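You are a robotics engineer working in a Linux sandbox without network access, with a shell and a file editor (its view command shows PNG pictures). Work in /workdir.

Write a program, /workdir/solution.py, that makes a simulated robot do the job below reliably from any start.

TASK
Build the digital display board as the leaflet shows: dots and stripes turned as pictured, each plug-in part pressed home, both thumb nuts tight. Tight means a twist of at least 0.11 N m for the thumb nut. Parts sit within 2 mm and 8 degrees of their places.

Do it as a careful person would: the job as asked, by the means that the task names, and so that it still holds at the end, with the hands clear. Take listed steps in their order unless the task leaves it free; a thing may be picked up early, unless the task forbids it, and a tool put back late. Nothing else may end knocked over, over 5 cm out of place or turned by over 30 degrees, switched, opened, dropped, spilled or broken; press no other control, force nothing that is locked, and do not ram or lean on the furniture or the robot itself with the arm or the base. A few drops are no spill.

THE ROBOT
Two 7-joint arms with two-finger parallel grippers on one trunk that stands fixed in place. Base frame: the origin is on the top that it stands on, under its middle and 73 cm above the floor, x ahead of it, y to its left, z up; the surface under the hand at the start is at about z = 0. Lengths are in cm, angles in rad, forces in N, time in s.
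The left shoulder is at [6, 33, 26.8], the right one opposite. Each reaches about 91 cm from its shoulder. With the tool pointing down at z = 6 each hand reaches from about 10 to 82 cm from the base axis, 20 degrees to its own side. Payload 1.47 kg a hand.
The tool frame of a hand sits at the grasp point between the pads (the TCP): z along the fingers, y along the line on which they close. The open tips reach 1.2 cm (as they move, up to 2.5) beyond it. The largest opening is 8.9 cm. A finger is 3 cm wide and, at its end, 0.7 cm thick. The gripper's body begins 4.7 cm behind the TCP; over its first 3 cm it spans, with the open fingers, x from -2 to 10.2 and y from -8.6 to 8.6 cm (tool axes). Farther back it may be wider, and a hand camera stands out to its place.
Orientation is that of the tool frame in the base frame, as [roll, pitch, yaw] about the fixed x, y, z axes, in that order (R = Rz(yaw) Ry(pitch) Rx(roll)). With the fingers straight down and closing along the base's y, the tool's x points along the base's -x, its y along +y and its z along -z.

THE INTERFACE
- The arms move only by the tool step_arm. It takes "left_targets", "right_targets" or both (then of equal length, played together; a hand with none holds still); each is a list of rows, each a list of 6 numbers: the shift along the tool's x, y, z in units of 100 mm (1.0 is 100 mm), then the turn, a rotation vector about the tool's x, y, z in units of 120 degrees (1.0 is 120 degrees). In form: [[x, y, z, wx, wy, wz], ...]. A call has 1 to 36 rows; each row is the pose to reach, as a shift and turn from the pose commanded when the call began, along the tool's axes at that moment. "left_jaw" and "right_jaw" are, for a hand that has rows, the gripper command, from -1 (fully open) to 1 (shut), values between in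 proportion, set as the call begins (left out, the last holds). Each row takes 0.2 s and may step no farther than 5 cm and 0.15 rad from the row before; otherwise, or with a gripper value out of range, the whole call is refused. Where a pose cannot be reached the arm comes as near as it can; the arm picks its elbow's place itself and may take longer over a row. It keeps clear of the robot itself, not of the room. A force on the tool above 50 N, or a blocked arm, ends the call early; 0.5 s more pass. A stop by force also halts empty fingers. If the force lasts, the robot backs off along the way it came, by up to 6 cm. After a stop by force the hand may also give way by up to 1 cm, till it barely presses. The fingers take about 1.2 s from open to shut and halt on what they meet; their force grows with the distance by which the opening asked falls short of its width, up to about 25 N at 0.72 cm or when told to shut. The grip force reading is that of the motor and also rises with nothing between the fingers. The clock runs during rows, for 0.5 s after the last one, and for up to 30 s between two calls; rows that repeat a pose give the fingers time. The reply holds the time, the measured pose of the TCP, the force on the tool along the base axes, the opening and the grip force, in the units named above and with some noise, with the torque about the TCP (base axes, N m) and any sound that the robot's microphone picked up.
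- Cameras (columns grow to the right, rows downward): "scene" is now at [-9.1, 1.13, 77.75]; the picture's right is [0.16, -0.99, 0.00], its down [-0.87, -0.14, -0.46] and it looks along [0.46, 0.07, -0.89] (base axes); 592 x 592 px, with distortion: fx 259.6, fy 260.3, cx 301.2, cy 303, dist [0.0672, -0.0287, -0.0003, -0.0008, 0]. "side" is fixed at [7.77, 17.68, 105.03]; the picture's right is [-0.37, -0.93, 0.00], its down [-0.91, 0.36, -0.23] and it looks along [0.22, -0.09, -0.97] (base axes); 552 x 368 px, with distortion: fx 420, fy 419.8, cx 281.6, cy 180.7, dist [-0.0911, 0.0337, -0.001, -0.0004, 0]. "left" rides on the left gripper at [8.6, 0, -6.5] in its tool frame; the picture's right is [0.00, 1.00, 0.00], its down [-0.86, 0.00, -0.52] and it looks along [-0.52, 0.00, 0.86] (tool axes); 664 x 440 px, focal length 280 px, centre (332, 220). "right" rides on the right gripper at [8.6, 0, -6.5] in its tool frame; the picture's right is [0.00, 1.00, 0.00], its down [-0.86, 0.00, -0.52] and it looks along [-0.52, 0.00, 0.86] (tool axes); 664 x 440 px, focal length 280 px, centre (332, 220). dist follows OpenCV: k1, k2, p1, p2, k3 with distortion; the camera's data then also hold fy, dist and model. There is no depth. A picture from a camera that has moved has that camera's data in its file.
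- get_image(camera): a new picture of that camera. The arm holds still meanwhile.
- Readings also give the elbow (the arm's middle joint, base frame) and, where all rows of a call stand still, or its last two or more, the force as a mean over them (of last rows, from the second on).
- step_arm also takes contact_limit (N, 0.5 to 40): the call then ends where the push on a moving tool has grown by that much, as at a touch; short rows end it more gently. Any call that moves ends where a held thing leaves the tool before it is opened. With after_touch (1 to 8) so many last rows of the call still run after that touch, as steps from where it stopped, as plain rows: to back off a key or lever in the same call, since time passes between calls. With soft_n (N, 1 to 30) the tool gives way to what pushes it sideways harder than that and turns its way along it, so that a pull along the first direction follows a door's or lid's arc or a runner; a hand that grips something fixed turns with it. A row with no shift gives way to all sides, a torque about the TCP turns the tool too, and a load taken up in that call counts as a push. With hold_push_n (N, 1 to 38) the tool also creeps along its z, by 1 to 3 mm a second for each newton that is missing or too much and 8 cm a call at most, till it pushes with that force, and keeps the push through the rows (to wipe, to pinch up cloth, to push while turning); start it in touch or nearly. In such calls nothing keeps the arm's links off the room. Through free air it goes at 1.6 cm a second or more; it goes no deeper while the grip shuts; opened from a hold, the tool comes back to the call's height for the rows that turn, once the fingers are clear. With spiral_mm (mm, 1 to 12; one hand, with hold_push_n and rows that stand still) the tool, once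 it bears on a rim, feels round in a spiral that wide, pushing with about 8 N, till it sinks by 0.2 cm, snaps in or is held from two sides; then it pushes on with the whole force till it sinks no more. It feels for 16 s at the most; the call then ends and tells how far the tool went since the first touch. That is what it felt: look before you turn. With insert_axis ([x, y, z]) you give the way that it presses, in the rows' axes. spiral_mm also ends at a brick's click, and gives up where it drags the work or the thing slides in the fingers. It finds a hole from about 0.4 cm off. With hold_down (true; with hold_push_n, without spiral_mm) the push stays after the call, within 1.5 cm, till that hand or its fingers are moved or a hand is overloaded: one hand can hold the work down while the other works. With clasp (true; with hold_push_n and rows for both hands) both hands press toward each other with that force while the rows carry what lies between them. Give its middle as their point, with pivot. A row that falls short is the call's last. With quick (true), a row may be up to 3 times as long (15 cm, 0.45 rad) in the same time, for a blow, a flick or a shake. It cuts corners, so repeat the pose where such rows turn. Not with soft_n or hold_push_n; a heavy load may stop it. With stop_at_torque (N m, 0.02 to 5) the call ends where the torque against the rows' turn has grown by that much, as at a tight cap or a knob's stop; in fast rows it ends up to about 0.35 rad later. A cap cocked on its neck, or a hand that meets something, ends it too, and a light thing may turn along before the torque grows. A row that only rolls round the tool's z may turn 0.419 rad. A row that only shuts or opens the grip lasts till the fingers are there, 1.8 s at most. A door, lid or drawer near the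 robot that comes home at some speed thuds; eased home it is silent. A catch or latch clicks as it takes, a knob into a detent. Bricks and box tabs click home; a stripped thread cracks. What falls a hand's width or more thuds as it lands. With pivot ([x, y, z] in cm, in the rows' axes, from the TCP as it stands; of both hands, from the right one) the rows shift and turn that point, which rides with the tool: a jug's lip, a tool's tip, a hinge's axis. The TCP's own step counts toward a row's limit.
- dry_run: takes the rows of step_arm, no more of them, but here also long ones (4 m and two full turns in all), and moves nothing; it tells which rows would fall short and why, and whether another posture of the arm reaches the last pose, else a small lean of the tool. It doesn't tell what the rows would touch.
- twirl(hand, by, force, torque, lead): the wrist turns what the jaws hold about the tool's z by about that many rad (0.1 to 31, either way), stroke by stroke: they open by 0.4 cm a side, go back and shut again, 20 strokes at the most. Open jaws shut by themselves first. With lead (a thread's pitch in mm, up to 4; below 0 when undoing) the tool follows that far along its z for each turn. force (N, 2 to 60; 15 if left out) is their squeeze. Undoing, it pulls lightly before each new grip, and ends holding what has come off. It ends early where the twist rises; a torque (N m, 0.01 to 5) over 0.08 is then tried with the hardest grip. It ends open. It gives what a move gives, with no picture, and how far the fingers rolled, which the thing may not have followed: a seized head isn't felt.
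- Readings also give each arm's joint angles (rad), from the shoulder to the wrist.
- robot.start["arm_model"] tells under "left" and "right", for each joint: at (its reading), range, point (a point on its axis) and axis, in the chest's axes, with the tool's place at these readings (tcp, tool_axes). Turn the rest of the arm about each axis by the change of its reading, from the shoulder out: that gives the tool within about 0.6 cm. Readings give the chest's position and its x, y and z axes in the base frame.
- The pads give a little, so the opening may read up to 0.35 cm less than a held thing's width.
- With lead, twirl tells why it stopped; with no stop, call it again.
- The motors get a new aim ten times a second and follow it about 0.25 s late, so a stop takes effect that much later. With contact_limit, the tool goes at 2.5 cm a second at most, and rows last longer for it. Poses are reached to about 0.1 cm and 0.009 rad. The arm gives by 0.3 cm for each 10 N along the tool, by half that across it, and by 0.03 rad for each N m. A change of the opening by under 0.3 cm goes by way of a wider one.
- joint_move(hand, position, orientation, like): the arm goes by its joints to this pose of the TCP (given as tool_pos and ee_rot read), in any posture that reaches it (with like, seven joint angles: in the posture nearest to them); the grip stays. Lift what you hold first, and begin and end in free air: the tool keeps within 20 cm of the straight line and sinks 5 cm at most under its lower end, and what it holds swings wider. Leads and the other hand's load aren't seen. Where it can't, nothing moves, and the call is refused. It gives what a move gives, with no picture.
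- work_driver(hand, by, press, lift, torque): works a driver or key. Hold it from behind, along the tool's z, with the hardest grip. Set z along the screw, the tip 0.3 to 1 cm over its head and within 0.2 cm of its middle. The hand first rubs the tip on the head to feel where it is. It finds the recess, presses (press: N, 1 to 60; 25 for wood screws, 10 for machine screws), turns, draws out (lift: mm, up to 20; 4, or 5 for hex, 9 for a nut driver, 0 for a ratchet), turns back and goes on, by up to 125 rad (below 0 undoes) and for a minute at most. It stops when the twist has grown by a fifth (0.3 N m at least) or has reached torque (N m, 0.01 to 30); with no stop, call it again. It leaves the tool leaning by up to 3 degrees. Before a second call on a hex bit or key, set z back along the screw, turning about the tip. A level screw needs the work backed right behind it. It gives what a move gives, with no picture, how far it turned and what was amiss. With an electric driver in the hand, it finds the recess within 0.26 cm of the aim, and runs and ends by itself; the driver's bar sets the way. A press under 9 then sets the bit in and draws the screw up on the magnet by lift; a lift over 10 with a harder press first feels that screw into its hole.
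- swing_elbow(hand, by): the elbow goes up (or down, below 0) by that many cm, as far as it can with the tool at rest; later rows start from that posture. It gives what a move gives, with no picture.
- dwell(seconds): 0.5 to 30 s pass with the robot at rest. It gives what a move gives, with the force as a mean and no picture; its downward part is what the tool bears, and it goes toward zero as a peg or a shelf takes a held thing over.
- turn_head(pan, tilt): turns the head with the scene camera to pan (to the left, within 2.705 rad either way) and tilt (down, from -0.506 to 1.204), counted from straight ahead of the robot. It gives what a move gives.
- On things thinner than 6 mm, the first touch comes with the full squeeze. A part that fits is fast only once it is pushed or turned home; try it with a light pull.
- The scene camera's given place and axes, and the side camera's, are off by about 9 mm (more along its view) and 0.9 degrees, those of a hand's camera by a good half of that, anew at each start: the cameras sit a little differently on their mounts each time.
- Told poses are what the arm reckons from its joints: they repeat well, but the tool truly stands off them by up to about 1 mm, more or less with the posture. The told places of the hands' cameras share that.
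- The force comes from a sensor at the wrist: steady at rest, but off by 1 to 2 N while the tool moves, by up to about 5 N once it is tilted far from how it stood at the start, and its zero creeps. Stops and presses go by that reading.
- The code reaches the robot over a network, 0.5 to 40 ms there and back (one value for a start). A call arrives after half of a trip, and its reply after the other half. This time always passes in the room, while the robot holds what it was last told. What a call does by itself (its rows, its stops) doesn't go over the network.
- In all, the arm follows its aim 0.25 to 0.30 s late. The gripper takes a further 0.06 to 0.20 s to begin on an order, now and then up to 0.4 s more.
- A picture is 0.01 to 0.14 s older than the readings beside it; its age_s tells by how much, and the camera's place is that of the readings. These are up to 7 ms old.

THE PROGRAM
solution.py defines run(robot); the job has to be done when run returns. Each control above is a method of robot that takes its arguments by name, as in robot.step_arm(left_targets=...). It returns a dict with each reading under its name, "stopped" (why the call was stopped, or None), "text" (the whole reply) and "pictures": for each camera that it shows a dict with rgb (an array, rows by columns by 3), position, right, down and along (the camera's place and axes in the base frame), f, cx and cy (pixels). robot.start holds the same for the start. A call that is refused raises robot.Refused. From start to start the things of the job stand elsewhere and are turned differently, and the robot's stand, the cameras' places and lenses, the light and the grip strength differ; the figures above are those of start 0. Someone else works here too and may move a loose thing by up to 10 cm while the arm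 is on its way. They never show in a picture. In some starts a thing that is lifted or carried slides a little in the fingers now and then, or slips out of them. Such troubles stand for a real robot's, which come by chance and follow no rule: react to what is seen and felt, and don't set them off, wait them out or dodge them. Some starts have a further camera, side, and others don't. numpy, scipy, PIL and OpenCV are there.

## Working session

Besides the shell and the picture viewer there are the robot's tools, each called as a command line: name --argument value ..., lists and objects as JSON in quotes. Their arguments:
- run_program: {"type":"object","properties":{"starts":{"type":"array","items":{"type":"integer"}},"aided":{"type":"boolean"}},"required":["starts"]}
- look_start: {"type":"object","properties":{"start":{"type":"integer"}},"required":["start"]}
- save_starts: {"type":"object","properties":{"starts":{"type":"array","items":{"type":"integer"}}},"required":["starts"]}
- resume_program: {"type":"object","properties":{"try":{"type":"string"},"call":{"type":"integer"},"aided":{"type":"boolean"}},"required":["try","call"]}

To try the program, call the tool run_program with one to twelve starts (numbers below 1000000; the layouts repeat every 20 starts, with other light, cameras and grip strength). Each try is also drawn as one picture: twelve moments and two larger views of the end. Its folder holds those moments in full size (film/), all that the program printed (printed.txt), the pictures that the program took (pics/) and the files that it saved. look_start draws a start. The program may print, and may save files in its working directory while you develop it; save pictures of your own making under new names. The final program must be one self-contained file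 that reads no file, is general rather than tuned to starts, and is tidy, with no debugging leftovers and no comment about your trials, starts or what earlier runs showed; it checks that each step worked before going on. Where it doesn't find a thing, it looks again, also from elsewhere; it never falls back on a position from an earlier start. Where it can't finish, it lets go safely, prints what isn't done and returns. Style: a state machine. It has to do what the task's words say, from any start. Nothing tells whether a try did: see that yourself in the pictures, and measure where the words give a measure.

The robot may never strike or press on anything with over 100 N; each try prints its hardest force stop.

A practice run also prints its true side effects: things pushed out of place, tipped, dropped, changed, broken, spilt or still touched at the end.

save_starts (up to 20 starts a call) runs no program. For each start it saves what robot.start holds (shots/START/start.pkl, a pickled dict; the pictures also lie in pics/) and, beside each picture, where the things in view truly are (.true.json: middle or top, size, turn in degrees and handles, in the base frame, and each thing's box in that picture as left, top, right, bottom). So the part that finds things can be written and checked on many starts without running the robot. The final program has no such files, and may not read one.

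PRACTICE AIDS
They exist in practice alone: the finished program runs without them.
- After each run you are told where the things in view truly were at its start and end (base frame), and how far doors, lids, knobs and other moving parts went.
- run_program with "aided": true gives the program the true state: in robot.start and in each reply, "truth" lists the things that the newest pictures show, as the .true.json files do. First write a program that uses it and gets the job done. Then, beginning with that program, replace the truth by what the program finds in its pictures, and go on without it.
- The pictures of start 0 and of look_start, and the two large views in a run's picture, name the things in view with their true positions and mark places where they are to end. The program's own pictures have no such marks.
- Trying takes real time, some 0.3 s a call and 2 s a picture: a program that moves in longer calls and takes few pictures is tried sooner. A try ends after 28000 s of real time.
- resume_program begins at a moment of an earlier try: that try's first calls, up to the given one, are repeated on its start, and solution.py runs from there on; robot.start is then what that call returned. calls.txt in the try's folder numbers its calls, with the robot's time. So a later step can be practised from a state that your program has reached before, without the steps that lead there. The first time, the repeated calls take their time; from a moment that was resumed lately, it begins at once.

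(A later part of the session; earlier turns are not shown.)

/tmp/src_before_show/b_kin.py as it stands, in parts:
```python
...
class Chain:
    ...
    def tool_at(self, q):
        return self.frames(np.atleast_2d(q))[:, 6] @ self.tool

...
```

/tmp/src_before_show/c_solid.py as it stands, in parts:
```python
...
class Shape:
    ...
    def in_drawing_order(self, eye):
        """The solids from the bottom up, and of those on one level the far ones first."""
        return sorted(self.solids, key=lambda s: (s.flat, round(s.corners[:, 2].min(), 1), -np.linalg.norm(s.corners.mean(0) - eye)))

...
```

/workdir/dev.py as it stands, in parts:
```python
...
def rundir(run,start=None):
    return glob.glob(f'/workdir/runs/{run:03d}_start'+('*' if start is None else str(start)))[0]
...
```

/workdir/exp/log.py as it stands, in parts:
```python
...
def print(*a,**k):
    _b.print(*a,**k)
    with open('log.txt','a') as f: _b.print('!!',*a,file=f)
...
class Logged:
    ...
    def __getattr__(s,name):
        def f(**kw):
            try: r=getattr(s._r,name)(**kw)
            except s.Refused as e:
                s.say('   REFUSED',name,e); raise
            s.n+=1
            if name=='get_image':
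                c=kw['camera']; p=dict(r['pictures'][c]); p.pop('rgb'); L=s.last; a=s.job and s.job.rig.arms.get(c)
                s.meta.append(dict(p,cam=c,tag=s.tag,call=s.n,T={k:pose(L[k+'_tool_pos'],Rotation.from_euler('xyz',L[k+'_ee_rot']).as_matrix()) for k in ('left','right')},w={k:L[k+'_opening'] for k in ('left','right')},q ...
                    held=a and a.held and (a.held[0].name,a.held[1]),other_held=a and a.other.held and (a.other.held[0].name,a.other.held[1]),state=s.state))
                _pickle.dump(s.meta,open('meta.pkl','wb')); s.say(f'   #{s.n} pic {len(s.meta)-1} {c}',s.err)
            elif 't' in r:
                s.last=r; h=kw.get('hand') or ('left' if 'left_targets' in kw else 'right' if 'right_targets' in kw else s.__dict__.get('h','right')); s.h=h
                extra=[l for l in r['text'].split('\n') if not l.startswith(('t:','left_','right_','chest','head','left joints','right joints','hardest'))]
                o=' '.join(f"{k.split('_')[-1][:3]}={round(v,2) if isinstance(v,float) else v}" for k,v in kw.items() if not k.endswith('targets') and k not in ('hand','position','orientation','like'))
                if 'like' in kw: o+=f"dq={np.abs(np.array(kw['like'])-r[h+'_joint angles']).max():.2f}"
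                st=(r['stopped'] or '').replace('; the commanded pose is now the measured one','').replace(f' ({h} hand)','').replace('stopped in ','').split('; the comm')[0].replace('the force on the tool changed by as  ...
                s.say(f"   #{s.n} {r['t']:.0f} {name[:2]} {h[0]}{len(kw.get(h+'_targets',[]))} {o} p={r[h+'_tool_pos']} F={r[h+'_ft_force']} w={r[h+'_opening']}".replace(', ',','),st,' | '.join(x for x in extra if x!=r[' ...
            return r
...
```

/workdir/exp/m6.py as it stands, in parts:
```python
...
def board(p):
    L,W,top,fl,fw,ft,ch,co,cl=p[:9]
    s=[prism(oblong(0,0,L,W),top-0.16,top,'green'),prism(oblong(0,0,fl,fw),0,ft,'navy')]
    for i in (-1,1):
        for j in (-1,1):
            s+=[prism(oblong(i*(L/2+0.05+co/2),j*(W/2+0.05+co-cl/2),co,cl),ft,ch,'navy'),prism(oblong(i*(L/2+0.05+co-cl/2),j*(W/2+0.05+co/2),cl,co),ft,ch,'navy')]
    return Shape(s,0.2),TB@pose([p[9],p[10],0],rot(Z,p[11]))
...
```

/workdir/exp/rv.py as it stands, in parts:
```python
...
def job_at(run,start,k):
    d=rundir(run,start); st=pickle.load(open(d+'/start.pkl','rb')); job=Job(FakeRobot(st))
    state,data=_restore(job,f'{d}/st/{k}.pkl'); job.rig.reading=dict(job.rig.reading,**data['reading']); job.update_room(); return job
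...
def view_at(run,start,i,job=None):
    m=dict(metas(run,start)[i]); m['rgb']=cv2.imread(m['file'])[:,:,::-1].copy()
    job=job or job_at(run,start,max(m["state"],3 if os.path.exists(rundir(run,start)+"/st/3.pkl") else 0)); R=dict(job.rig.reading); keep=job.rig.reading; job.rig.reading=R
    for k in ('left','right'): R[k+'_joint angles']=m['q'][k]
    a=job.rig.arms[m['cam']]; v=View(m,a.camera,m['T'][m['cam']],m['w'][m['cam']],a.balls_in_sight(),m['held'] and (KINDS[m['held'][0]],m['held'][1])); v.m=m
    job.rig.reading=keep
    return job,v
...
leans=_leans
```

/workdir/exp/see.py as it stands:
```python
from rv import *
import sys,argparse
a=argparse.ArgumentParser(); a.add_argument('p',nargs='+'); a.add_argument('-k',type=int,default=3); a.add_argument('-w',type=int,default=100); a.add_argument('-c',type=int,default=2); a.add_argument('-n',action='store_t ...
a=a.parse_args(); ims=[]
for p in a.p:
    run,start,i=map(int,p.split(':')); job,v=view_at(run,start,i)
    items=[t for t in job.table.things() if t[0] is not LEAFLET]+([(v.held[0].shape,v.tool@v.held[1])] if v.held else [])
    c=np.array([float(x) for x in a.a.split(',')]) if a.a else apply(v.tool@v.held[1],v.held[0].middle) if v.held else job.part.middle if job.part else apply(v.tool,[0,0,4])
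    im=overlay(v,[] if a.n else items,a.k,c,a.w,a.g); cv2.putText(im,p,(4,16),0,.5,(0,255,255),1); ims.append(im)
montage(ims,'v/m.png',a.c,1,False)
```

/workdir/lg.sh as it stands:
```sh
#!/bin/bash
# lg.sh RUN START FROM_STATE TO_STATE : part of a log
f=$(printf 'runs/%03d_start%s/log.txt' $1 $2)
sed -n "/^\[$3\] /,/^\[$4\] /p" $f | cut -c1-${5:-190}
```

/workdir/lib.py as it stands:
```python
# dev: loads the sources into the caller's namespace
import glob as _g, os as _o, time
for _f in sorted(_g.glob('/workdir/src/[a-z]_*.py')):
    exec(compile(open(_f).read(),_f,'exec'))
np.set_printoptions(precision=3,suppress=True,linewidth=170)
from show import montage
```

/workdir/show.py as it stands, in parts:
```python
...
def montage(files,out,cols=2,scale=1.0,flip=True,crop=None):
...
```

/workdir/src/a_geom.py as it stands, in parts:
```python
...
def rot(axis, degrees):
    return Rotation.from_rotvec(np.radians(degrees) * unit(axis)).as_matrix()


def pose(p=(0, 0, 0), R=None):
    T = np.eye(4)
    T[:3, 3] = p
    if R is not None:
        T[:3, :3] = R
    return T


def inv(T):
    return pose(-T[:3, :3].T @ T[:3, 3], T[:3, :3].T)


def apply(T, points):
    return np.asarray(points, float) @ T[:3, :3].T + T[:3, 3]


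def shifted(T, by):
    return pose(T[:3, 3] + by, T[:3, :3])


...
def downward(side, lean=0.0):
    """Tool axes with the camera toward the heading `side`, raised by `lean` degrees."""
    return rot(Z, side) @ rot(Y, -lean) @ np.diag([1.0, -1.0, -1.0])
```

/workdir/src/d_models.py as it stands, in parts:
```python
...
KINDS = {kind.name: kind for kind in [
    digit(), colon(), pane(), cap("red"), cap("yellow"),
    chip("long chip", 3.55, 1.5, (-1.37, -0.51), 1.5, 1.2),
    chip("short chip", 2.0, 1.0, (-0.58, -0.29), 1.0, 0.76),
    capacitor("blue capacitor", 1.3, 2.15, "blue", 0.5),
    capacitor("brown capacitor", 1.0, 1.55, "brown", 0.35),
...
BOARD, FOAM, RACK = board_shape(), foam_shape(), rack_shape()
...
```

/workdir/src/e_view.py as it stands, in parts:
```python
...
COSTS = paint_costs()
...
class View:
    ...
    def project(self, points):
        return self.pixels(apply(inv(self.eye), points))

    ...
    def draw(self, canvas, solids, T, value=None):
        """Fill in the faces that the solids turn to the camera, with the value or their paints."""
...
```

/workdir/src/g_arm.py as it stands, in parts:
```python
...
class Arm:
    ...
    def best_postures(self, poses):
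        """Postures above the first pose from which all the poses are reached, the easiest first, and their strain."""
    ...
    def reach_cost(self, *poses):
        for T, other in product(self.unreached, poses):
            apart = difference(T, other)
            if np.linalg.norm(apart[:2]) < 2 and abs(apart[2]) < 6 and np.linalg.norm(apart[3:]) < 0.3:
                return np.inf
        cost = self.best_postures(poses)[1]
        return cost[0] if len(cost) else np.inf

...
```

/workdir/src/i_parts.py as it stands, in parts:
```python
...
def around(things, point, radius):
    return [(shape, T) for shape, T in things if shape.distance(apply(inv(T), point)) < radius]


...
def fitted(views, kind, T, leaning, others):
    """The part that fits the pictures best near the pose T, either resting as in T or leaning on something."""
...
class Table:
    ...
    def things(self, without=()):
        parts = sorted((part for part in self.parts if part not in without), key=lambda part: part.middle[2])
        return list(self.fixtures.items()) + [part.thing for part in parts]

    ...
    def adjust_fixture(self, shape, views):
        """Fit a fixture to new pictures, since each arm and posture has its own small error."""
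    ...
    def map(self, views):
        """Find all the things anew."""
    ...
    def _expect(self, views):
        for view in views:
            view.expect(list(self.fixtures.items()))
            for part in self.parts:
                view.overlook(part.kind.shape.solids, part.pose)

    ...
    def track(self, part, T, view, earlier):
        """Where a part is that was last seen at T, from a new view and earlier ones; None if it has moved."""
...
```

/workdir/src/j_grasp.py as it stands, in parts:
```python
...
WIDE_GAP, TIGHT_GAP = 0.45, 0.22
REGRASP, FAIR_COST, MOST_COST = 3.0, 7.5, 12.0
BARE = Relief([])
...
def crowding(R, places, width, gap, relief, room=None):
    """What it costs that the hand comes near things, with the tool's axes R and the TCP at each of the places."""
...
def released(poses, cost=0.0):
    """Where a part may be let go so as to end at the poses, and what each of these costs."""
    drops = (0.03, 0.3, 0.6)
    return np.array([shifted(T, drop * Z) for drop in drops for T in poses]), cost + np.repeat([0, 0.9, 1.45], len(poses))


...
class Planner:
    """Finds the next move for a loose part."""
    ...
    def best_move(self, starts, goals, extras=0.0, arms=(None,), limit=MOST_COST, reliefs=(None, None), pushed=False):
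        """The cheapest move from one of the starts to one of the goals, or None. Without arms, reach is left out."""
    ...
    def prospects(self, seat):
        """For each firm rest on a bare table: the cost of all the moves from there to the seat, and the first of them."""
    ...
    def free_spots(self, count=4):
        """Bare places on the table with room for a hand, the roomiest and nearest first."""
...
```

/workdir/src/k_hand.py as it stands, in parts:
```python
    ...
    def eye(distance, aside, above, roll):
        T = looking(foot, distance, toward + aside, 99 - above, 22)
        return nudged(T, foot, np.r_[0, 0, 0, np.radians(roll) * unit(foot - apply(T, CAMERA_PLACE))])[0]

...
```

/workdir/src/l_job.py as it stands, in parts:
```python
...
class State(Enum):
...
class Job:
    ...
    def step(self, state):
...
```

```bash
cd /workdir; cat > exp/dmap.py <<'E'
from rv import *
def dmap(v,shape,T,half=60,k=3):
    paints=np.full(v.bins.shape,255,np.uint8); v.draw(paints,shape.in_drawing_order(apply(inv(T),v.eye[:3,3])),T); m=paints<255
    d=np.where(m,v.ground-COSTS[np.where(m,paints,0),v.bins],0); im=(v.rgb[:,:,::-1]*0.5).astype('u1')
    im[m]=np.stack([128-30*np.abs(d),128+30*d,128-30*d],-1).clip(0,255)[m]
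    u=v.project(apply(T,shape.centre)); return cv2.resize(cv2.getRectSubPix(im,(2*half,2*half),tuple(map(float,u))),None,fx=k,fy=k,interpolation=0)[::-1,::-1].copy()
def P(p): return f"{p.kind.name} {p.middle.round(1)} up {p.pose[2,2]:.2f} l{p.leaning:d} merit {p.merit:.0f} m {p.match:.1f} s {p.share:.2f}"
E
cat > /tmp/a.py <<'E'
from dmap import *
ims=[]
for pics in ((48,49),(54,55)):
    job,v=view_at(26,47,pics[0]); V=[v,view_at(26,47,pics[1],job)[1]]; tb=job.table
    tb.loose=[p for p in tb.loose if np.linalg.norm(p.middle-[19.5,-1.3,2.9])>3]
    tb.adjust_fixture(BOARD,V)
    tb._expect(V); k=KINDS['long chip']; pt=np.array([19.5,-1.3,2.9]); others=around(tb.things(),pt,4)
    T=pose(pt,rot(Z,-18)@rot(X,90))@pose(-k.middle); p=fitted(V,k,T,True,others)
    ims+=[dmap(v,k.shape,p.pose) for v in V]
montage(ims,'v/m.png',4,1,False)
E
./py /tmp/a.py
```

```text
(no output)
```

View /workdir/v/m.png

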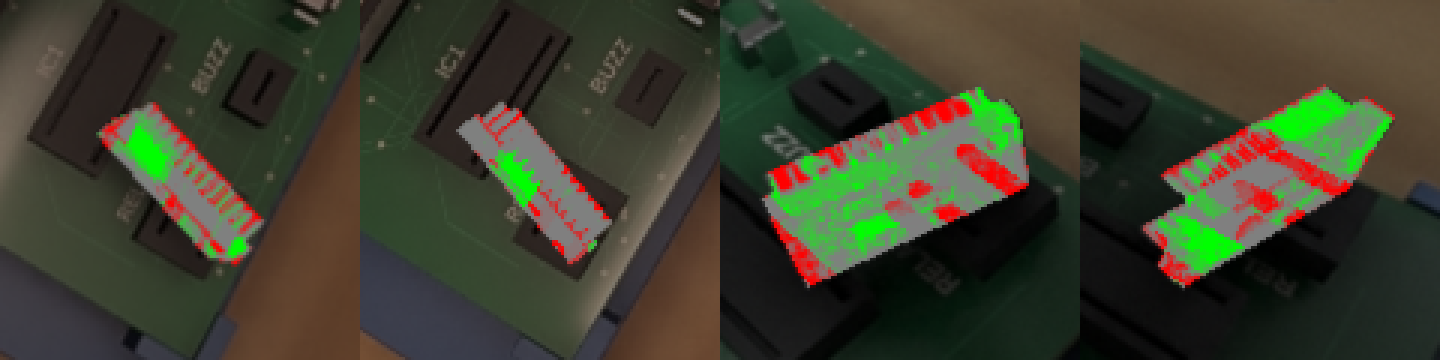

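```bash
cd /workdir; grep "^\[\|!!\|  \. " runs/026_start52/log.txt | sed -n '/colon/,$p' | grep -v "CHOOSE\|RECOVER\| PLAN" | cut -c1-170 | head -56
```

```text
[34] call 184 INSPECT colon 
  . review colon -> colon [22.63 13.77  1.5 ] up 0.00 yaw 146 m 4.6 s 0.75 l 0 moved [ 0.01 -0.01  0.  ]
[36] call 188 PICK colon left cost 18.8 w 3.4 gap 0.22 146/52/-0 > 30/-38/0 seats=False at [21.8 14.3  1.5]
  . track [0.02 0.09 0.  ] m 5.2 s 0.91
[37] call 198 SET_DOWN colon 
!! colon: the part slipped out of the fingers
[40] call 205 SEARCH colon 
[42] call 209 INSPECT colon 
  . review colon -> colon [29.32 37.17  0.5 ] up 0.00 yaw 108 m 5.3 s 0.80 l 0 moved [ 0.04 -0.03  0.  ]
[44] call 213 PICK colon left cost 15.3 w 3.4 gap 0.45 -72/-22/0 > -150/68/0 seats=False at [29.  38.1  0.5]
  . track [-0.02  0.02  0.  ] m 4.1 s 0.92
[45] call 221 SET_DOWN colon 
[47] call 230 INSPECT colon 
  . review colon -> colon [33.48 39.15  1.7 ] up 0.00 yaw 137 m 1.5 s 0.13 l 0 moved [0.98 0.65 0.72]
[49] call 238 SEARCH colon 
[51] call 243 INSPECT colon 
  . review colon -> colon [34.28 39.54  0.5 ] up 0.00 yaw -150 m 5.6 s 0.78 l 0 moved [0.02 0.03 0.  ]
[53] call 247 PICK colon left cost 15.3 w 3.4 gap 0.45 30/-22/0 > -150/68/0 seats=False at [33.4 39.   0.5]
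  . track [-0.05 -0.02  0.  ] m 4.0 s 0.85
[54] call 254 SET_DOWN colon 
!! colon: the part slipped out of the fingers
[57] call 258 SEARCH colon 
[59] call 273 INSPECT colon 
  . review colon -> colon [43.79 42.19  0.5 ] up 0.00 yaw -117 m 5.4 s 0.72 l 0 moved [-0.    0.01  0.  ]
[61] call 281 PICK colon left cost 16.1 w 3.4 gap 0.45 63/-22/0 > -0/68/0 seats=False at [43.4 41.3  0.5]
  . track [-0.03 -0.08  0.  ] m 3.5 s 0.88
[62] call 288 SET_DOWN colon 
!! colon: the left arm finds no free way to [12.1 14.5  7.3]
[64] call 289 SET_DOWN colon 
[66] call 294 INSPECT colon 
  . review colon -> colon [34.02 38.53  0.5 ] up 0.00 yaw -180 m 5.1 s 0.56 l 0 moved [0.02 0.03 0.  ]
[68] call 298 PICK colon left cost 15.3 w 3.4 gap 0.45 0/-22/0 > -150/68/0 seats=False at [33.  38.5  0.5]
  . track [-0.07 -0.03  0.  ] m 3.8 s 0.83
[69] call 305 SET_DOWN colon 
[71] call 314 INSPECT colon 
  . review colon -> colon [32.67 38.56  0.98] up 1.00 yaw 30 m 5.8 s 0.86 l 0 moved [0.17 0.06 0.  ]
[73] call 322 PICK colon left cost 4.8 w 3.4 gap 0.45 -150/22/0 > 90/22/0 seats=True at [32.7 38.6 -0. ]
  . track [ 0.02 -0.02  0.  ] m 5.5 s 0.91
[74] call 329 SEAT colon 
  . push 0.02 True
[75] call 339 VERIFY colon 
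[77] call 340 INSPECT long chip 
  . review long chip -> long chip [22.49 41.41  0.78] up 1.00 yaw 177 m 6.0 s 0.60 l 0 moved [0.03 0.11 0.  ]
[79] call 348 PICK long chip left cost 4.6 w 3.5 gap 0.45 -93/0/0 > -0/0/0 seats=True at [22.5 41.4  0. ]
  . track [-0.03 -0.    0.  ] m 5.5 s 0.84
[80] call 362 SEAT long chip 
!! long chip: the left arm finds no free way to [21.7  2.4  8. ]
[82] call 364 SET_DOWN long chip 
!! long chip: the left arm finds no free way to [32.5 38.5  8. ]
[84] call 365 SET_DOWN long chip 
!! long chip: the part slipped out of the fingers
[87] call 368 SEARCH long chip 
[89] call 372 INSPECT long chip 
  . review long chip -> long chip [36.62 43.84  0.22] up -1.00 yaw 24 m 4.9 s 0.66 l 0 moved [ 0.04 -0.    0.  ]
!! long chip: there is no way to take hold of the part
[93] call 377 INSPECT long chip 
```

```bash
cd /workdir; grep "^\[\|!!\|  \. " runs/026_start57/log.txt | sed -n '/short chip/,$p' | grep -v "CHOOSE\|RECOVER\| PLAN" | cut -c1-170 | head -36
```

```text
[41] call 179 INSPECT short chip 
  . review short chip -> short chip [45.95  6.42  0.77] up 1.00 yaw 28 m 5.9 s 0.61 l 0 moved [0.06 0.05 0.  ]
[43] call 184 PICK short chip left cost 2.1 w 1.0 gap 0.45 -152/0/0 > 90/0/0 seats=True at [46.   6.4 -0. ]
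  . track [-0.02  0.    0.  ] m 5.6 s 0.69
[44] call 191 SEAT short chip 
  . push 0.12 True
[45] call 199 VERIFY short chip 
[47] call 200 SEARCH brown capacitor 
!! brown capacitor: no brown capacitor is in sight
[50] call 201 SEARCH brown capacitor 
[51] call 201 SURVEY brown capacitor 
[53] call 229 INSPECT brown capacitor 
  . review brown capacitor -> brown capacitor [34.72 27.51  2.39] up 1.00 yaw -178 m 2.1 s 0.61 l 1 moved [-0.03  0.06  0.01]
[55] call 237 PICK brown capacitor left cost 1.6 w 1.0 gap 0.45 151/4/-0 > -120/0/0 seats=True at [34.6 27.6  1.1]
  . track [-0.06 -0.02  0.  ] m 1.2 s 0.52
[56] call 246 SHOW brown capacitor 
  . pins (np.int64(53), np.int64(-90)) [[-0.1, -0.12, 0.0], [-0.34, 0.22, 0.0]] [0.01 0.01]
!! brown capacitor: the pins don't show where they should be
[58] call 269 SET_DOWN brown capacitor 
!! brown capacitor: the left arm did not get through: stopped in row 9 (left hand): the force on the tool changed by as much as was asked; the commanded pose now lies on 
[60] call 272 SET_DOWN brown capacitor 
!! brown capacitor: the left arm did not get through: stopped in row 9 (left hand): the force on the tool changed by as much as was asked; the commanded pose now lies on 
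[62] call 274 SET_DOWN brown capacitor 
!! brown capacitor: the left arm did not get through: stopped in row 9 (left hand): the force on the tool changed by as much as was asked; the commanded pose now lies on 
[64] call 276 SET_DOWN brown capacitor 
!! brown capacitor: the left arm did not get through: stopped in row 9 (left hand): the force on the tool changed by as much as was asked; the commanded pose now lies on 
[66] call 278 SET_DOWN brown capacitor 
!! brown capacitor: the left arm did not get through: stopped in row 9 (left hand): the force on the tool changed by as much as was asked; the commanded pose now lies on 
[68] call 282 SET_DOWN brown capacitor 
!! brown capacitor: the left arm did not get through: stopped in row 9 (left hand): the force on the tool changed by as much as was asked; the commanded pose now lies on 
[70] call 285 SET_DOWN brown capacitor 
!! brown capacitor: the left arm did not get through: stopped in row 9 (left hand): the force on the tool changed by as much as was asked; the commanded pose now lies on 
[72] call 288 SET_DOWN brown capacitor 
!! brown capacitor: the left arm did not get through: stopped in row 9 (left hand): the force on the tool changed by as much as was asked; the commanded pose now lies on 
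[74] call 292 SET_DOWN brown capacitor 
!! brown capacitor: the left arm did not get through: stopped in row 9 (left hand): the force on the tool changed by as much as was asked; the commanded pose now lies on 
```

```bash
cd /workdir; ./lg.sh 26 57 55 60 150 | grep -v " jo \|^  \."; ./py exp/see.py 26:57:67 26:57:68 26:57:69 26:57:70 26:57:71 26:57:72 26:57:73 26:57:74 -w 90 -k 2 -c 4 -g .5
```

```text
[55] call 237 PICK brown capacitor left cost 1.6 w 1.0 gap 0.45 151/4/-0 > -120/0/0 seats=True at [34.6 27.6  1.1]
   #238 426 st l2  p=[27.41,29.02,10.99] F=[0.4,-0.1,0.0] w=8.87  
   #240 433 st l4 jaw=0.57 p=[34.85,27.43,7.46] F=[0.5,-0.1,0.3] w=1.93  
   #241 434 st l3 lim=6 p=[34.82,27.43,6.48] F=[0.6,-0.1,0.5] w=1.93  
   #242 435 st l3  p=[34.83,27.43,6.5] F=[0.5,-0.2,0.4] w=1.93  
   #243 pic 69 left e=[-0.01 -0.03 -0.04] [ 0 -1 -2]
   #244 438 st l10 lim=4 p=[34.84,27.51,4.33] F=[0.2,0.2,0.5] w=1.93  
   #245 439 st l2 jaw=1.0 p=[34.85,27.51,4.34] F=[0.2,0.1,0.7] w=1.01  
   #246 441 st l7  p=[34.83,27.5,6.86] F=[0.3,0.0,-1.5] w=1.01  
[56] call 246 SHOW brown capacitor 
   #247 445 st l16  p=[36.05,3.35,18.98] F=[0.1,0.3,-1.3] w=0.95  
   #251 453 st r3 jaw=-1.0 p=[30.8,-5.31,14.8] F=[-0.7,-0.6,0.3] w=8.84  
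   #252 454 st r3  p=[30.71,-0.1,13.7] F=[-0.7,-2.4,1.0] w=8.87  
   #253 pic 70 right e=[-0.04 -0.09  0.03] [ 0 -1 -4]
   #254 455 st r3  p=[30.87,-0.89,13.68] F=[-1.3,-2.4,0.6] w=8.87  
   #255 pic 71 right e=[0.03 0.04 0.01] [-6 -1  3]
   #256 457 st r5  p=[32.68,-4.65,14.1] F=[-0.7,-0.6,0.4] w=8.84  
   #257 pic 72 right e=[-0.01  0.03 -0.11] [6 1 1]
   #258 459 st r7  p=[36.07,-5.36,13.79] F=[-0.8,-0.8,0.2] w=8.84  
   #259 pic 73 right e=[0.01 0.02 0.  ] [-2  2  6]
   #262 467 st r3  p=[39.45,-4.67,14.22] F=[-0.6,-1.0,0.3] w=8.84  
   #263 pic 74 right e=[0.03 0.01 0.01] [ 4 -2 -2]
   #266 475 st r3  p=[30.76,-5.37,14.85] F=[-0.5,-0.8,0.3] w=8.84  
!! brown capacitor: the pins don't show where they should be
[57] call 269 RECOVER brown capacitor 
[58] call 269 SET_DOWN brown capacitor 
   #270 486 st l24  p=[40.9,37.3,9.38] F=[0.4,-0.6,-1.2] w=0.95  
   #271 487 st l4  p=[41.5,41.56,8.2] F=[0.4,-0.3,-1.3] w=0.95  
   #272 490 st l10 lim=6 p=[41.44,41.53,4.94] F=[0.5,-0.1,0.1] w=1.01 row 9: touch 
!! brown capacitor: the left arm did not get through: stopped in row 9 (left hand): the force on the tool changed by as much as was asked; the command
[59] call 272 RECOVER brown capacitor 
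[60] call 272 SET_DOWN brown capacitor 
```

View /workdir/v/m.png

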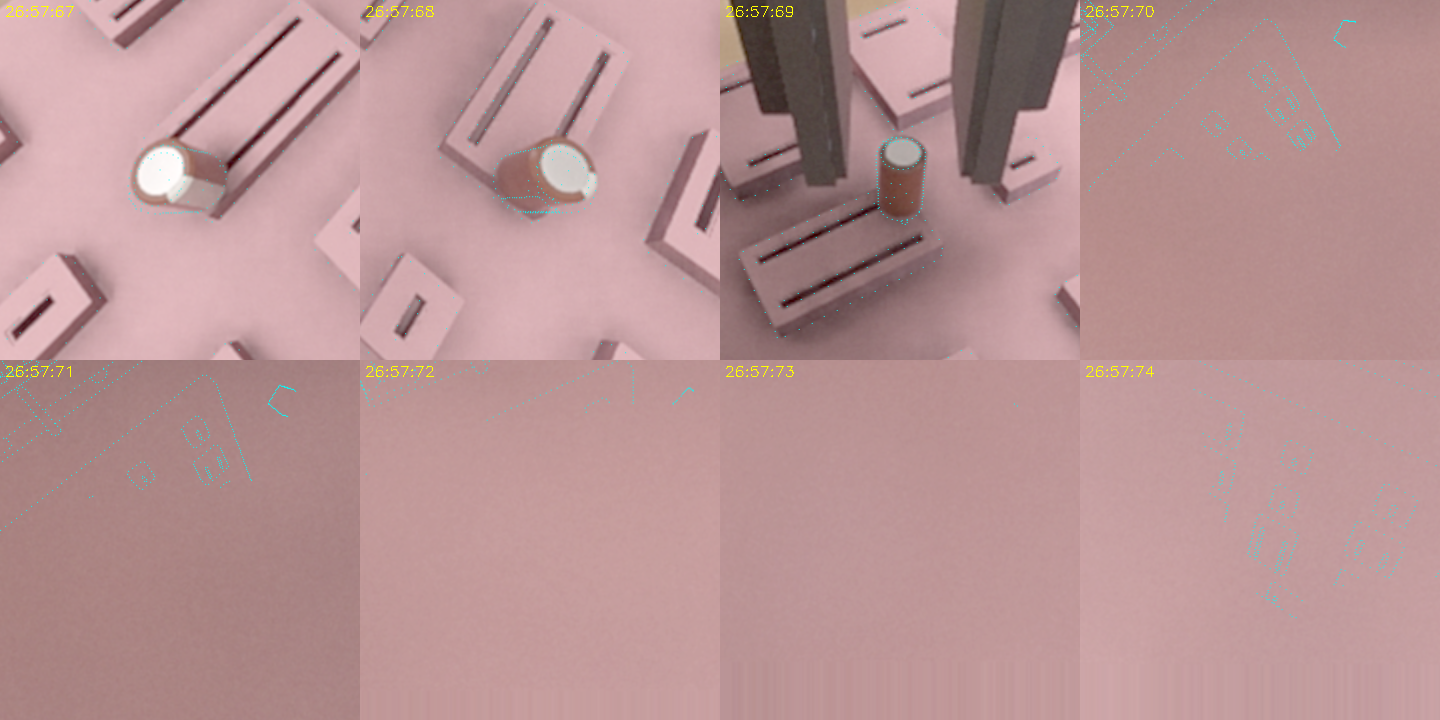

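```bash
cd /workdir; ./lg.sh 26 52 79 88 150 | grep -v "^  \." | tail -22; cat > /tmp/a.py <<'E'
from rv import *
job=job_at(26,52,90); p=job.part; pl=Planner(job.rig,job.table,p); print(job.table.board[:3,3].round(1))
t=time.time(); pr=pl.prospects(job.seat); print([(round(ps[0][2,2],2),round(c,1)) for ps,c,m in pr],time.time()-t)
for ps,c,m in pr:
    for arms in ((None,),job.arms):
        f=pl.best_move(pl.starts,*released(ps),arms,MOST_COST,(None,BARE)); print(round(ps[0][2,2],2),f and (round(f.cost,1),leans(f.start@f.hold),leans(f.goal@f.hold),f.arm and f.arm.name))
print([s.round(0) for s in pl.free_spots()])
a=job.rig.arms['left']
print([round(a.reach_cost(pose(p.middle+2.5*Z,downward(s))),1) for s in range(0,360,30)])
print([(q.kind.name,q.middle.round(0)) for q in job.table.loose if np.linalg.norm(q.middle-p.middle)<8], job.table.fixtures[FOAM][:3,3])
E
./py /tmp/a.py
```

```text
   REFUSED joint_move it found no way there; nothing moved
   REFUSED joint_move it found no way there; nothing moved
   REFUSED joint_move it found no way there; nothing moved
   REFUSED joint_move it found no way there; nothing moved
   #365 662 jo l0 dq=0.07 p=[49.57,36.44,34.42] F=[-1.3,-0.3,0.5] w=3.6  
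   REFUSED joint_move it found no way there; nothing moved
   REFUSED joint_move it found no way there; nothing moved
!! long chip: the left arm finds no free way to [32.5 38.5  8. ]
[83] call 365 RECOVER long chip 
[84] call 365 SET_DOWN long chip 
   #366 667 st l22  p=[36.79,37.97,14.74] F=[0.1,0.2,0.1] w=0.0 row 20: the held thing left the tool heard: thud
!! long chip: the part slipped out of the fingers
[85] call 366 RECOVER long chip 
   #367 668 st l2 jaw=0.9 p=[36.92,37.95,14.78] F=[-0.3,0.6,0.3] w=0.4  
   #368 670 st l4  p=[37.33,37.95,16.21] F=[-0.1,0.4,0.3] w=0.4  
[86] call 368 CHOOSE long chip 
[87] call 368 SEARCH long chip 
   #369 672 st l9 jaw=1.0 p=[43.07,39.57,11.85] F=[0.1,0.3,0.3] w=0.0  
   #370 pic 74 left e=[ 0.15 -0.06  0.01] [ 6  4 -1]
   #371 674 st l4  p=[38.42,31.86,11.95] F=[0.4,0.5,0.1] w=0.0  
   #372 pic 75 left e=[0.   0.02 0.11] [-2  3 -1]
[88] call 372 CHOOSE long chip 
[22.9 -2.8  0. ]
[(np.float64(0.0), np.float64(11.0)), (np.float64(1.0), np.float64(1.9)), (np.float64(0.0), np.float64(11.0)), (np.float64(-1.0), np.float64(21.0))] 0.3534846305847168
0.0 (np.float64(6.9), '114/68/0', '90/-22/0', None)
0.0 None
1.0 None
1.0 None
0.0 None
0.0 None
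-1.0 (np.float64(1.8), '24/0/0', '-180/0/0', None)
-1.0 (np.float64(1.8), '24/0/0', '-180/0/0', 'left')
[array([34., 38.,  0.]), array([25., 38.,  0.]), array([14., 14.,  0.]), array([16., 38.,  0.])]
[np.float64(0.0), np.float64(0.0), np.float64(0.0), np.float64(0.7), np.float64(0.0), np.float64(0.0), np.float64(0.0), np.float64(0.8), np.float64(0.0), np.float64(0.0), np.float64(0.0), np.float64(0.0)]
[('long chip', array([37., 44.,  0.]))] [25.606 22.69   0.   ]
```

```bash
cd /workdir; ./lg.sh 26 52 79 83 110 | grep -v "^  \." | uniq -c | head -30; grep -c REFUSED runs/026*/log.txt; cat > /tmp/a.py <<'E'
from rv import *
job=job_at(26,52,90); p=job.part; pl=Planner(job.rig,job.table,p)
pr=pl.prospects(job.seat); ps,c,fo=pr[-1]; print(leans(fo.start@fo.hold),fo.width,fo.gap)
f=pl.best_move(pl.starts,*released(ps),job.arms,MOST_COST,(None,BARE))
for spot in pl.free_spots():
    T=[pose(spot,rot(Z,t))@fo.start@fo.hold for t in range(0,360,30)]
    print(spot,[round(float(crowding(x[:3,:3],[x[:3,3]],fo.width,WIDE_GAP,pl.relief,job.rig.room)[0]),1) for x in T],[round(float(job.arms[0].reach_cost(x)),1) for x in T])
job=job_at(26,52,80); a=job.arms[0]; print(a.joints.round(2)); m=job.move; T=m.goal@m.hold; print(a.best_postures([shifted(T,3*Z),T])[0].round(2))
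E
./py /tmp/a.py; cat src/b_kin.py | sed -n 1,88p
```

```text
      1 [79] call 348 PICK long chip left cost 4.6 w 3.5 gap 0.45 -93/0/0 > -0/0/0 seats=True at [22.5 41.4  0. ]
      1    #349 637 st l2  p=[28.12,45.75,10.97] F=[0.0,0.0,0.0] w=8.87  
      1    #350 638 jo l0 dq=0.01 p=[34.24,37.61,17.18] F=[-0.3,0.1,0.5] w=8.87  
      1    #351 640 jo l0 dq=0.03 p=[36.02,28.03,23.79] F=[-0.1,0.1,0.1] w=8.87  
      1    #352 641 jo l0 dq=0.01 p=[46.43,42.75,29.1] F=[-0.7,0.3,-0.4] w=8.87  
      1    #353 643 jo l0 dq=0.03 p=[50.26,45.39,29.3] F=[-1.2,0.3,-0.2] w=8.87  
      1    #354 644 jo l0 dq=0.03 p=[43.21,43.73,18.11] F=[-0.8,0.2,-0.3] w=8.87  
      1    #355 646 jo l0 dq=0.02 p=[22.49,41.42,10.93] F=[-0.2,0.0,0.2] w=8.87  
      1    #356 648 st l4 jaw=-0.0 p=[22.48,41.36,7.15] F=[-0.1,0.1,0.6] w=4.39  
      1    #357 650 st l5 lim=6 p=[22.58,41.43,5.23] F=[0.0,0.2,0.3] w=4.39  
      1    #358 651 st l3  p=[22.57,41.43,5.23] F=[0.0,-0.1,0.3] w=4.39  
      1    #359 pic 73 left e=[ 0.08  0.02 -0.04] [ 0 -2 -1]
      1    #360 653 st l9 lim=4 p=[22.41,41.4,3.11] F=[-0.1,0.3,0.5] w=4.39  
      1    #361 655 st l2 jaw=1.0 p=[22.43,41.41,3.12] F=[-0.1,0.2,1.2] w=3.6  
      1    #362 657 st l6  p=[22.47,41.41,5.64] F=[-0.2,0.0,0.1] w=3.6  
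      1 [80] call 362 SEAT long chip 
      1    #363 658 st l2  p=[22.45,41.38,11.06] F=[-0.1,0.0,0.2] w=3.6  
      1    #364 659 jo l0 dq=0.01 p=[44.67,32.77,20.41] F=[-0.6,0.5,-0.2] w=3.6  
     11    REFUSED joint_move it found no way there; nothing moved
      1 !! long chip: the left arm finds no free way to [21.7  2.4  8. ]
      1 [81] call 364 RECOVER long chip 
      1 [82] call 364 SET_DOWN long chip 
     10    REFUSED joint_move it found no way there; nothing moved
      1    #365 662 jo l0 dq=0.07 p=[49.57,36.44,34.42] F=[-1.3,-0.3,0.5] w=3.6  
      2    REFUSED joint_move it found no way there; nothing moved
      1 !! long chip: the left arm finds no free way to [32.5 38.5  8. ]
      1 [83] call 365 RECOVER long chip 
runs/026_start120/log.txt:0
runs/026_start41/log.txt:25
runs/026_start47/log.txt:0
runs/026_start48/log.txt:6
runs/026_start51/log.txt:5
runs/026_start52/log.txt:23
runs/026_start57/log.txt:0
runs/026_start59/log.txt:0
-90/68/0 3.55 0.45
[34.  38.5  0. ] [0.7, 0.7, 0.7, inf, inf, inf, inf, inf, 0.7, 0.7, 0.7, 0.7] [inf, inf, inf, inf, inf, inf, 4.6, inf, inf, inf, inf, inf]
[25.  38.5  0. ] [0.7, 0.7, 0.7, inf, inf, inf, inf, inf, inf, inf, 0.7, 0.7] [inf, inf, inf, inf, inf, inf, 2.9, 3.0, inf, 3.7, 3.3, inf]
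[14.5 14.5  0. ] [inf, inf, inf, 1.4, inf, inf, inf, inf, inf, inf, inf, inf] [inf, inf, inf, 4.0, inf, inf, 4.9, 3.6, 3.6, 4.5, 2.4, inf]
[16.  38.5  0. ] [0.7, inf, inf, inf, inf, inf, inf, inf, inf, 1.3, 0.7, 0.7] [inf, inf, inf, inf, inf, inf, inf, inf, 3.6, 2.4, 3.3, inf]
[-1.84 -0.32  1.14  2.77 -2.59 -0.58  0.31]
[[ 1.1  -0.23  0.    2.65 -0.    0.71  1.09]
 [ 0.89 -0.23  0.21  2.65  0.07  0.71  1.04]
 [ 1.36 -0.23 -0.27  2.65 -0.09  0.72  1.17]
 [ 0.83 -0.23  0.27  2.65  0.09  0.72  1.02]
 [ 1.38 -0.23 -0.29  2.65 -0.1   0.72  1.17]
 [ 1.46 -0.24 -0.38  2.65 -0.13  0.72  1.2 ]
 [ 0.73 -0.24  0.38  2.65  0.13  0.72  0.99]
 [ 1.8  -0.29 -0.72  2.65 -0.29  0.74  1.31]
 [ 0.39 -0.29  0.72  2.65  0.29  0.74  0.87]
 [ 2.04 -0.38 -0.97  2.64 -0.45  0.78  1.44]
 [ 0.15 -0.38  0.97  2.64  0.45  0.78  0.75]]

# ----------------------------------------------------------------------------
# Arm kinematics
# ----------------------------------------------------------------------------


class Chain:
    """One arm's joints, from the model that the robot tells."""

    def __init__(self, model, chest):
        self.at = np.array(model["at"])
        self.low, self.high = np.array(model["range"]).T
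        self.points = np.array(model["point"]) + chest
        self.axes = unit(model["axis"])
        self.tool = pose(np.array(model["tcp"]) + chest, Rotation.from_matrix(np.array(model["tool_axes"]).T).as_matrix())
        self.shoulder = self.points[0]
        self.sense = np.sign(self.axes[0, 2])
        self.balls = self._balls()

    def _balls(self):
        """Spheres round the links: (joint that carries it, centre at the model's readings, radius)."""
        upright = self.frames(np.zeros((1, 7)))[0]
        outline = [(1, 0, 0, 6, 6), (1, 0, 9, 4, 6), (2, 0, 18, 0, 6), (2, 5.2, 29.3, 3, 6), (3, 5.2, 29.3, 6.5, 5),
                   (3, -2.5, 31, 5, 5), (3, -2.5, 39, 2, 5), (4, -2.5, 47, 0, 5), (4, -2.5, 55, 3, 5),
                   (4, -2.5, 63.5, 4, 5), (5, -10, 63.5, 0, 5), (5, -10, 70, 0, 4.5)]
        return [(j, apply(inv(upright[j]), self.shoulder + [x, s * y, z]), r)
                for j, x, z, y, r in outline for s in ((1, -1) if y else (1,))]

    def frames(self, q):
        """For postures q (n x 7), how each link has moved from the model's readings."""
        out = np.empty((len(q), 7, 4, 4))
        T = np.eye(4)
        for j in range(7):
            K = np.cross(np.eye(3), self.axes[j])
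            a = (q[:, j] - self.at[j])[:, None, None]
            step = np.tile(np.eye(4), (len(q), 1, 1))
            step[:, :3, :3] += np.sin(a) * K + (1 - np.cos(a)) * (K @ K)
            step[:, :3, 3] = self.points[j] - step[:, :3, :3] @ self.points[j]
            out[:, j] = T = T @ step
        return out

    def tool_at(self, q):
        return self.frames(np.atleast_2d(q))[:, 6] @ self.tool

    def spheres(self, q):
        """Centres (n x k x 3) and radii (k) of the spheres round the links."""
        F = self.frames(np.atleast_2d(q))
        centres = np.stack([F[:, j, :3, :3] @ c + F[:, j, :3, 3] for j, c, _ in self.balls], 1)
        return centres, np.array([r for _, _, r in self.balls])

    def solve(self, targets, q, rounds=25):
        """Postures near q (n x 7) that reach the targets (n x 4 x 4), and which of them do."""
        q = np.array(q, float)
        for _ in range(rounds):
            F = self.frames(q)
            T = F[:, 6] @ self.tool
            error = np.hstack([(targets[:, :3, 3] - T[:, :3, 3]) / 30,
                               rotvec(targets[:, :3, :3] @ T[:, :3, :3].transpose(0, 2, 1))])
            size = np.linalg.norm(error, axis=1)
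            if size.max() < 3e-4:
                break
            axes = np.einsum("njab,jb->nja", F[:, :, :3, :3], self.axes)
            points = np.einsum("njab,jb->nja", F[:, :, :3, :3], self.points) + F[:, :, :3, 3]
            J = np.concatenate([np.cross(axes, T[:, None, :3, 3] - points) / 30, axes], 2)
            gain = np.linalg.solve(J.transpose(0, 2, 1) @ J + 1e-3 * np.eye(6), error[..., None])
            step = (J @ gain)[..., 0]
            q += step / np.maximum(1, np.abs(step).max(1, keepdims=True) / 0.5)
            q[:, :6] = np.clip(q[:, :6], self.low[:6], self.high[:6])
        q[:, 6] = wrap(q[:, 6], 2 * np.pi)
        return q, (size < 2e-3) & (self.slack(q) >= 0)

    def slack(self, q):
        """How far the postures are from the nearest joint limit."""
        return np.minimum(q - self.low, self.high - q).min(-1)

    def postures(self, target):
        """Postures that reach the target with the elbow swung to different sides."""
        flange = apply(target, [0, 0, -15]) - self.shoulder
        toward = np.arctan2(flange[1], flange[0])
        bend = np.interp(np.hypot(*flange[:2]), [20, 70], [-0.5, 0.8])
        seeds = [[self.sense * (toward - swing), bend, self.sense * swing, 2.6 - bend, 0, 0.6, 0]
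                 for swing in (0, 0.4, -0.4, 0.8, -0.8, 1.3, -1.3)]
        seeds += [[self.sense * toward, bend, 0, 2.6 - bend, roll, 0.3, 0] for roll in (1.2, -1.2, 2.4, -2.4)]
        seeds = np.array(seeds)
        spin = (self.tool_at(seeds)[:, :3, :3].transpose(0, 2, 1) @ target[:3, :3])
        seeds[:, 6] = self.sense * np.arctan2(spin[:, 1, 0] - spin[:, 0, 1], spin[:, 0, 0] + spin[:, 1, 1])
        q, good = self.solve(np.tile(target, (len(seeds), 1, 1)), seeds)
        return q[good]
```

```bash
cd /workdir; ls runs/026_start52 | tr '\n' ' '; grep -n "joint_move" runs/026_start52/calls.txt | tail -3 | cut -c1-300; for s in 41 48 51; do grep -B3 "REFUSED" runs/026_start$s/log.txt | grep -v "^--" | cut -c1-120 | uniq -c | head -24; done
```

```text
calls.txt film film.png log.txt meta.pkl pics printed.txt solution.py st start.pkl 364:364 659.4 s joint_move
365:365 661.9 s joint_move
433:433 755.8 s joint_move
      1    #241 409 st l7  p=[22.35,10.86,5.57] F=[-0.4,-0.1,-0.1] w=1.06  
      1 [54] call 241 SET_DOWN colon 
      1    #242 410 st l2  p=[22.31,10.81,11.02] F=[-0.6,-0.3,0.2] w=1.06  
      1    REFUSED joint_move it found no way there; nothing moved
      1    #243 412 jo l0 dq=0.05 p=[32.0,0.34,27.24] F=[-0.5,-0.2,0.6] w=1.06  
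      5    REFUSED joint_move it found no way there; nothing moved
      1    #440 754 jo l0 dq=0.01 p=[47.05,26.71,30.59] F=[-0.2,-0.7,-0.4] w=8.88  
      1    #441 755 jo l0 dq=0.02 p=[45.68,10.84,30.99] F=[-0.2,-0.4,-0.6] w=8.88  
      1    #442 757 jo l0 dq=0.02 p=[30.27,4.59,17.98] F=[-0.1,-0.3,-0.5] w=8.88  
      1    REFUSED joint_move it found no way there; nothing moved
      1 [113] call 442 CHOOSE brown capacitor 
      1 [114] call 442 INSPECT brown capacitor 
      1    #443 760 jo l0 dq=0.00 p=[24.47,12.47,11.91] F=[-0.3,-0.2,-0.5] w=8.88  
      1    REFUSED joint_move it found no way there; nothing moved
      1    #444 761 jo l0 dq=0.01 p=[29.85,10.49,19.16] F=[-0.1,-0.5,-0.4] w=8.88  
      1    REFUSED joint_move it found no way there; nothing moved
      1    #449 768 jo l0 dq=0.01 p=[47.83,29.7,29.99] F=[0.1,-0.6,-0.9] w=8.88  
      1    #450 770 jo l0 dq=0.01 p=[49.17,16.59,29.62] F=[-0.1,-0.1,-0.5] w=8.88  
      1    #451 771 jo l0 dq=0.04 p=[36.09,10.04,16.94] F=[-0.1,-0.6,-0.9] w=8.88  
      1    REFUSED joint_move it found no way there; nothing moved
      1 [153] call 677 SEAT blue capacitor 
      1    #678 1151 jo l0 dq=0.07 p=[43.74,2.26,14.36] F=[0.2,-0.7,0.0] w=1.25  
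      1    #679 1153 jo l0 dq=0.22 p=[42.42,1.94,11.02] F=[0.5,0.3,-1.3] w=1.25  
      2    REFUSED joint_move it found no way there; nothing moved
      1    #292 505 st l2  p=[23.57,9.97,10.97] F=[0.2,0.2,0.3] w=1.0  
      1    #293 506 jo l0 dq=0.01 p=[27.69,-1.27,20.03] F=[-0.3,0.0,0.0] w=1.0  
      1    #294 508 jo l0 dq=0.03 p=[34.02,0.27,22.79] F=[0.2,0.1,0.5] w=1.0  
      1    REFUSED joint_move it found no way there; nothing moved
      1    #295 510 jo l0 dq=0.03 p=[35.06,0.12,40.69] F=[0.4,-0.3,0.1] w=1.0  
      1    REFUSED joint_move it found no way there; nothing moved
      1    #298 515 jo l0 dq=0.00 p=[35.97,28.09,23.77] F=[0.1,0.0,0.1] w=1.0  
      1    #299 517 jo l0 dq=0.01 p=[41.78,10.68,29.29] F=[0.2,0.2,0.2] w=1.0  
      1    #300 518 jo l0 dq=0.03 p=[45.36,6.64,29.09] F=[0.1,0.1,0.4] w=1.0  
      1    REFUSED joint_move it found no way there; nothing moved
      1    #301 520 jo l0 dq=0.02 p=[48.53,8.52,33.76] F=[0.2,0.1,0.1] w=1.0  
      1    #302 522 jo l0 dq=0.03 p=[47.99,4.75,38.89] F=[0.3,0.0,0.5] w=1.0  
      1    #303 523 jo l0 dq=0.00 p=[42.33,-2.21,37.77] F=[0.5,0.0,0.3] w=1.0  
      1    REFUSED joint_move it found no way there; nothing moved
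      1    #304 525 jo l0 dq=0.02 p=[36.57,-1.26,56.64] F=[0.2,-0.1,0.5] w=1.0  
      1    REFUSED joint_move it found no way there; nothing moved
      1    #307 530 jo l0 dq=0.01 p=[35.95,28.03,23.76] F=[-0.2,0.0,0.3] w=1.0  
      1    #308 532 jo l0 dq=0.00 p=[48.01,28.89,29.26] F=[0.1,0.3,0.5] w=1.0  
      1    #309 534 jo l0 dq=0.04 p=[49.77,14.82,29.06] F=[0.2,0.0,0.7] w=1.0  
      1    REFUSED joint_move it found no way there; nothing moved
      1    #211 380 st l2  p=[44.08,24.57,10.99] F=[0.0,-0.4,0.5] w=2.0  
      1    #212 382 jo l0 dq=0.01 p=[47.83,11.28,17.66] F=[0.2,-0.4,0.6] w=2.0  
      1    #213 384 jo l0 dq=0.01 p=[47.04,8.29,20.82] F=[-0.1,-0.4,0.5] w=2.0  
      1    REFUSED joint_move it found no way there; nothing moved
      1    #214 385 jo l0 dq=0.01 p=[49.37,7.94,37.8] F=[-0.7,0.0,0.0] w=2.0  
      1    REFUSED joint_move it found no way there; nothing moved
      1    #216 388 jo l0 dq=0.03 p=[35.94,28.05,23.77] F=[-0.3,-0.1,0.6] w=2.0  
      1    #217 389 jo l0 dq=0.01 p=[40.99,9.65,29.3] F=[-0.2,-0.1,0.7] w=2.0  
      1    #218 391 jo l0 dq=0.03 p=[43.54,4.51,29.09] F=[-0.6,0.0,0.4] w=2.0  
      1    REFUSED joint_move it found no way there; nothing moved
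      1 [65] call 313 SHOW brown capacitor 
      1    #314 551 st l2  p=[30.6,27.87,10.97] F=[-0.5,-0.5,0.8] w=0.99  
      1    #315 552 jo l0 dq=0.05 p=[44.29,26.27,13.55] F=[-0.3,-0.4,0.2] w=0.99  
      1    REFUSED joint_move it found no way there; nothing moved
      1   . stripe 0.6 0.0
      1 [66] call 342 SEAT brown capacitor 
      1    #343 598 jo l0 dq=0.02 p=[50.82,1.69,22.59] F=[-0.3,-0.3,0.5] w=0.99  
      1    REFUSED joint_move it found no way there; nothing moved
```

```bash
cd /workdir; cat > /tmp/a.py <<'E'
from rv import *
import re
def trace(run,start,call,n):
    L=open(rundir(run,start)+'/log.txt').read().split('\n'); i=[k for k,l in enumerate(L) if l.startswith(f'   #{call} ')][0]
    st=[l for l in L[:i] if l.startswith('[')][-1]; k=int(st[1:st.index(']')]); job=job_at(run,start,k); m=job.move; a=m.arm; print(st,a.joints.round(2))
    seq=iter([l for l in L[i:i+60] if ' jo ' in l or 'REFUSED' in l][:n])
    def jm(q):
        l=next(seq); T=a.chain.tool_at(q)[0]; T0=a.chain.tool_at(a.joints)[0]; path=a.chain.tool_at(np.linspace(a.joints,q,20))[:,:3,3]
        print('  ',q.round(2),T[:3,3].round(0),f'tz {T[2,2]:.2f} sink {min(path[0,2],path[-1,2])-path[:,2].min():.1f}','REFUSED' if 'REF' in l else l.split()[4:6])
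        if 'REF' in l: raise job.rig.robot.Refused()
        job.rig.reading[a.name+'_joint angles']=q
    a._joint_move=jm
    def fol(poses,**o):
        q=a.track(a.joints,poses)[0][0,-1]; R=job.rig.reading; R[a.name+'_joint angles']=q; R[a.name+'_tool_pos']=poses[-1][:3,3]; R[a.name+'_ee_rot']=Rotation.from_matrix(poses[-1][:3,:3]).as_euler('xyz'); a.aim=poses[-1]
    a.follow=fol
    try: job.step(State[st.split()[3]])
    except (StopIteration,AttributeError): pass
trace(26,52,364,5); trace(26,51,212,9); trace(26,48,293,6); trace(26,51,343,4)
E
./py /tmp/a.py
```

```text
[80] call 362 SEAT long chip  [-1.84 -0.32  1.14  2.77 -2.59 -0.58  0.31]
   [-0.97 -0.59  0.67  2.66 -1.95 -0.44  0.49] [45. 33. 20.] tz -0.74 sink 0.0 ['dq=0.01', 'p=[44.67,32.77,20.41]']
   [-0.28 -0.67  0.45  2.59 -1.3  -0.06  0.69] [50. 18. 37.] tz -0.38 sink 0.0 REFUSED
   [-0.59 -0.59  0.45  2.62 -1.3   0.1   0.55] [52. 37. 32.] tz -0.47 sink 0.0 REFUSED
   [-0.43 -0.5   0.48  2.66 -1.47 -0.15  0.64] [50. 22. 26.] tz -0.60 sink 0.0 REFUSED
   [-0.43 -0.65  0.48  2.61 -1.47 -0.15  0.64] [50. 21. 34.] tz -0.44 sink 0.0 REFUSEDTraceback (most recent call last):
  File "/workdir/src/g_arm.py", line 253, in <genexpr>
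    if not any(self._swing(q) for q in postures[:4]):
               ~~~~~~~~~~~^^^
  File "/workdir/src/g_arm.py", line 298, in _swing
    self._joint_move(q)
    ~~~~~~~~~~~~~~~~^^^
  File "/tmp/a.py", line 8, in jm
    l=next(seq); T=a.chain.tool_at(q)[0]; T0=a.chain.tool_at(a.joints)[0]; path=a.chain.tool_at(np.linspace(a.joints,q,20))[:,:3,3]
StopIteration

The above exception was the direct cause of the following exception:

Traceback (most recent call last):
  File "/tmp/a.py", line 18, in <module>
    trace(26,52,364,5); trace(26,51,212,9); trace(26,48,293,6); trace(26,51,343,4)
    ~~~~~^^^^^^^^^^^^^
  File "/tmp/a.py", line 16, in trace
    try: job.step(State[st.split()[3]])
         ~~~~~~~~^^^^^^^^^^^^^^^^^^^^^^
  File "/workdir/src/l_job.py", line 51, in step
    return getattr(self, f"on_{state.name.lower()}")()
           ~~~~~~~~~~~~~~~~~~~~~~~~~~~~~~~~~~~~~~~~~^^
  File "/workdir/src/l_job.py", line 310, in on_seat
    arm.approach(shifted(self.table.board @ tool, (above + 0.3) * Z), [self.table.board @ tool])
    ~~~~~~~~~~~~^^^^^^^^^^^^^^^^^^^^^^^^^^^^^^^^^^^^^^^^^^^^^^^^^^^^^^^^^^^^^^^^^^^^^^^^^^^^^^^^
  File "/workdir/src/g_arm.py", line 261, in approach
    self.travel(way[0], [*way[1:], *then], width)
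    ~~~~~~~~~~~^^^^^^^^^^^^^^^^^^^^^^^^^^^^^^^^^^
  File "/workdir/src/g_arm.py", line 253, in travel
    if not any(self._swing(q) for q in postures[:4]):
           ~~~^^^^^^^^^^^^^^^^^^^^^^^^^^^^^^^^^^^^^^
RuntimeError: generator raised StopIteration
```

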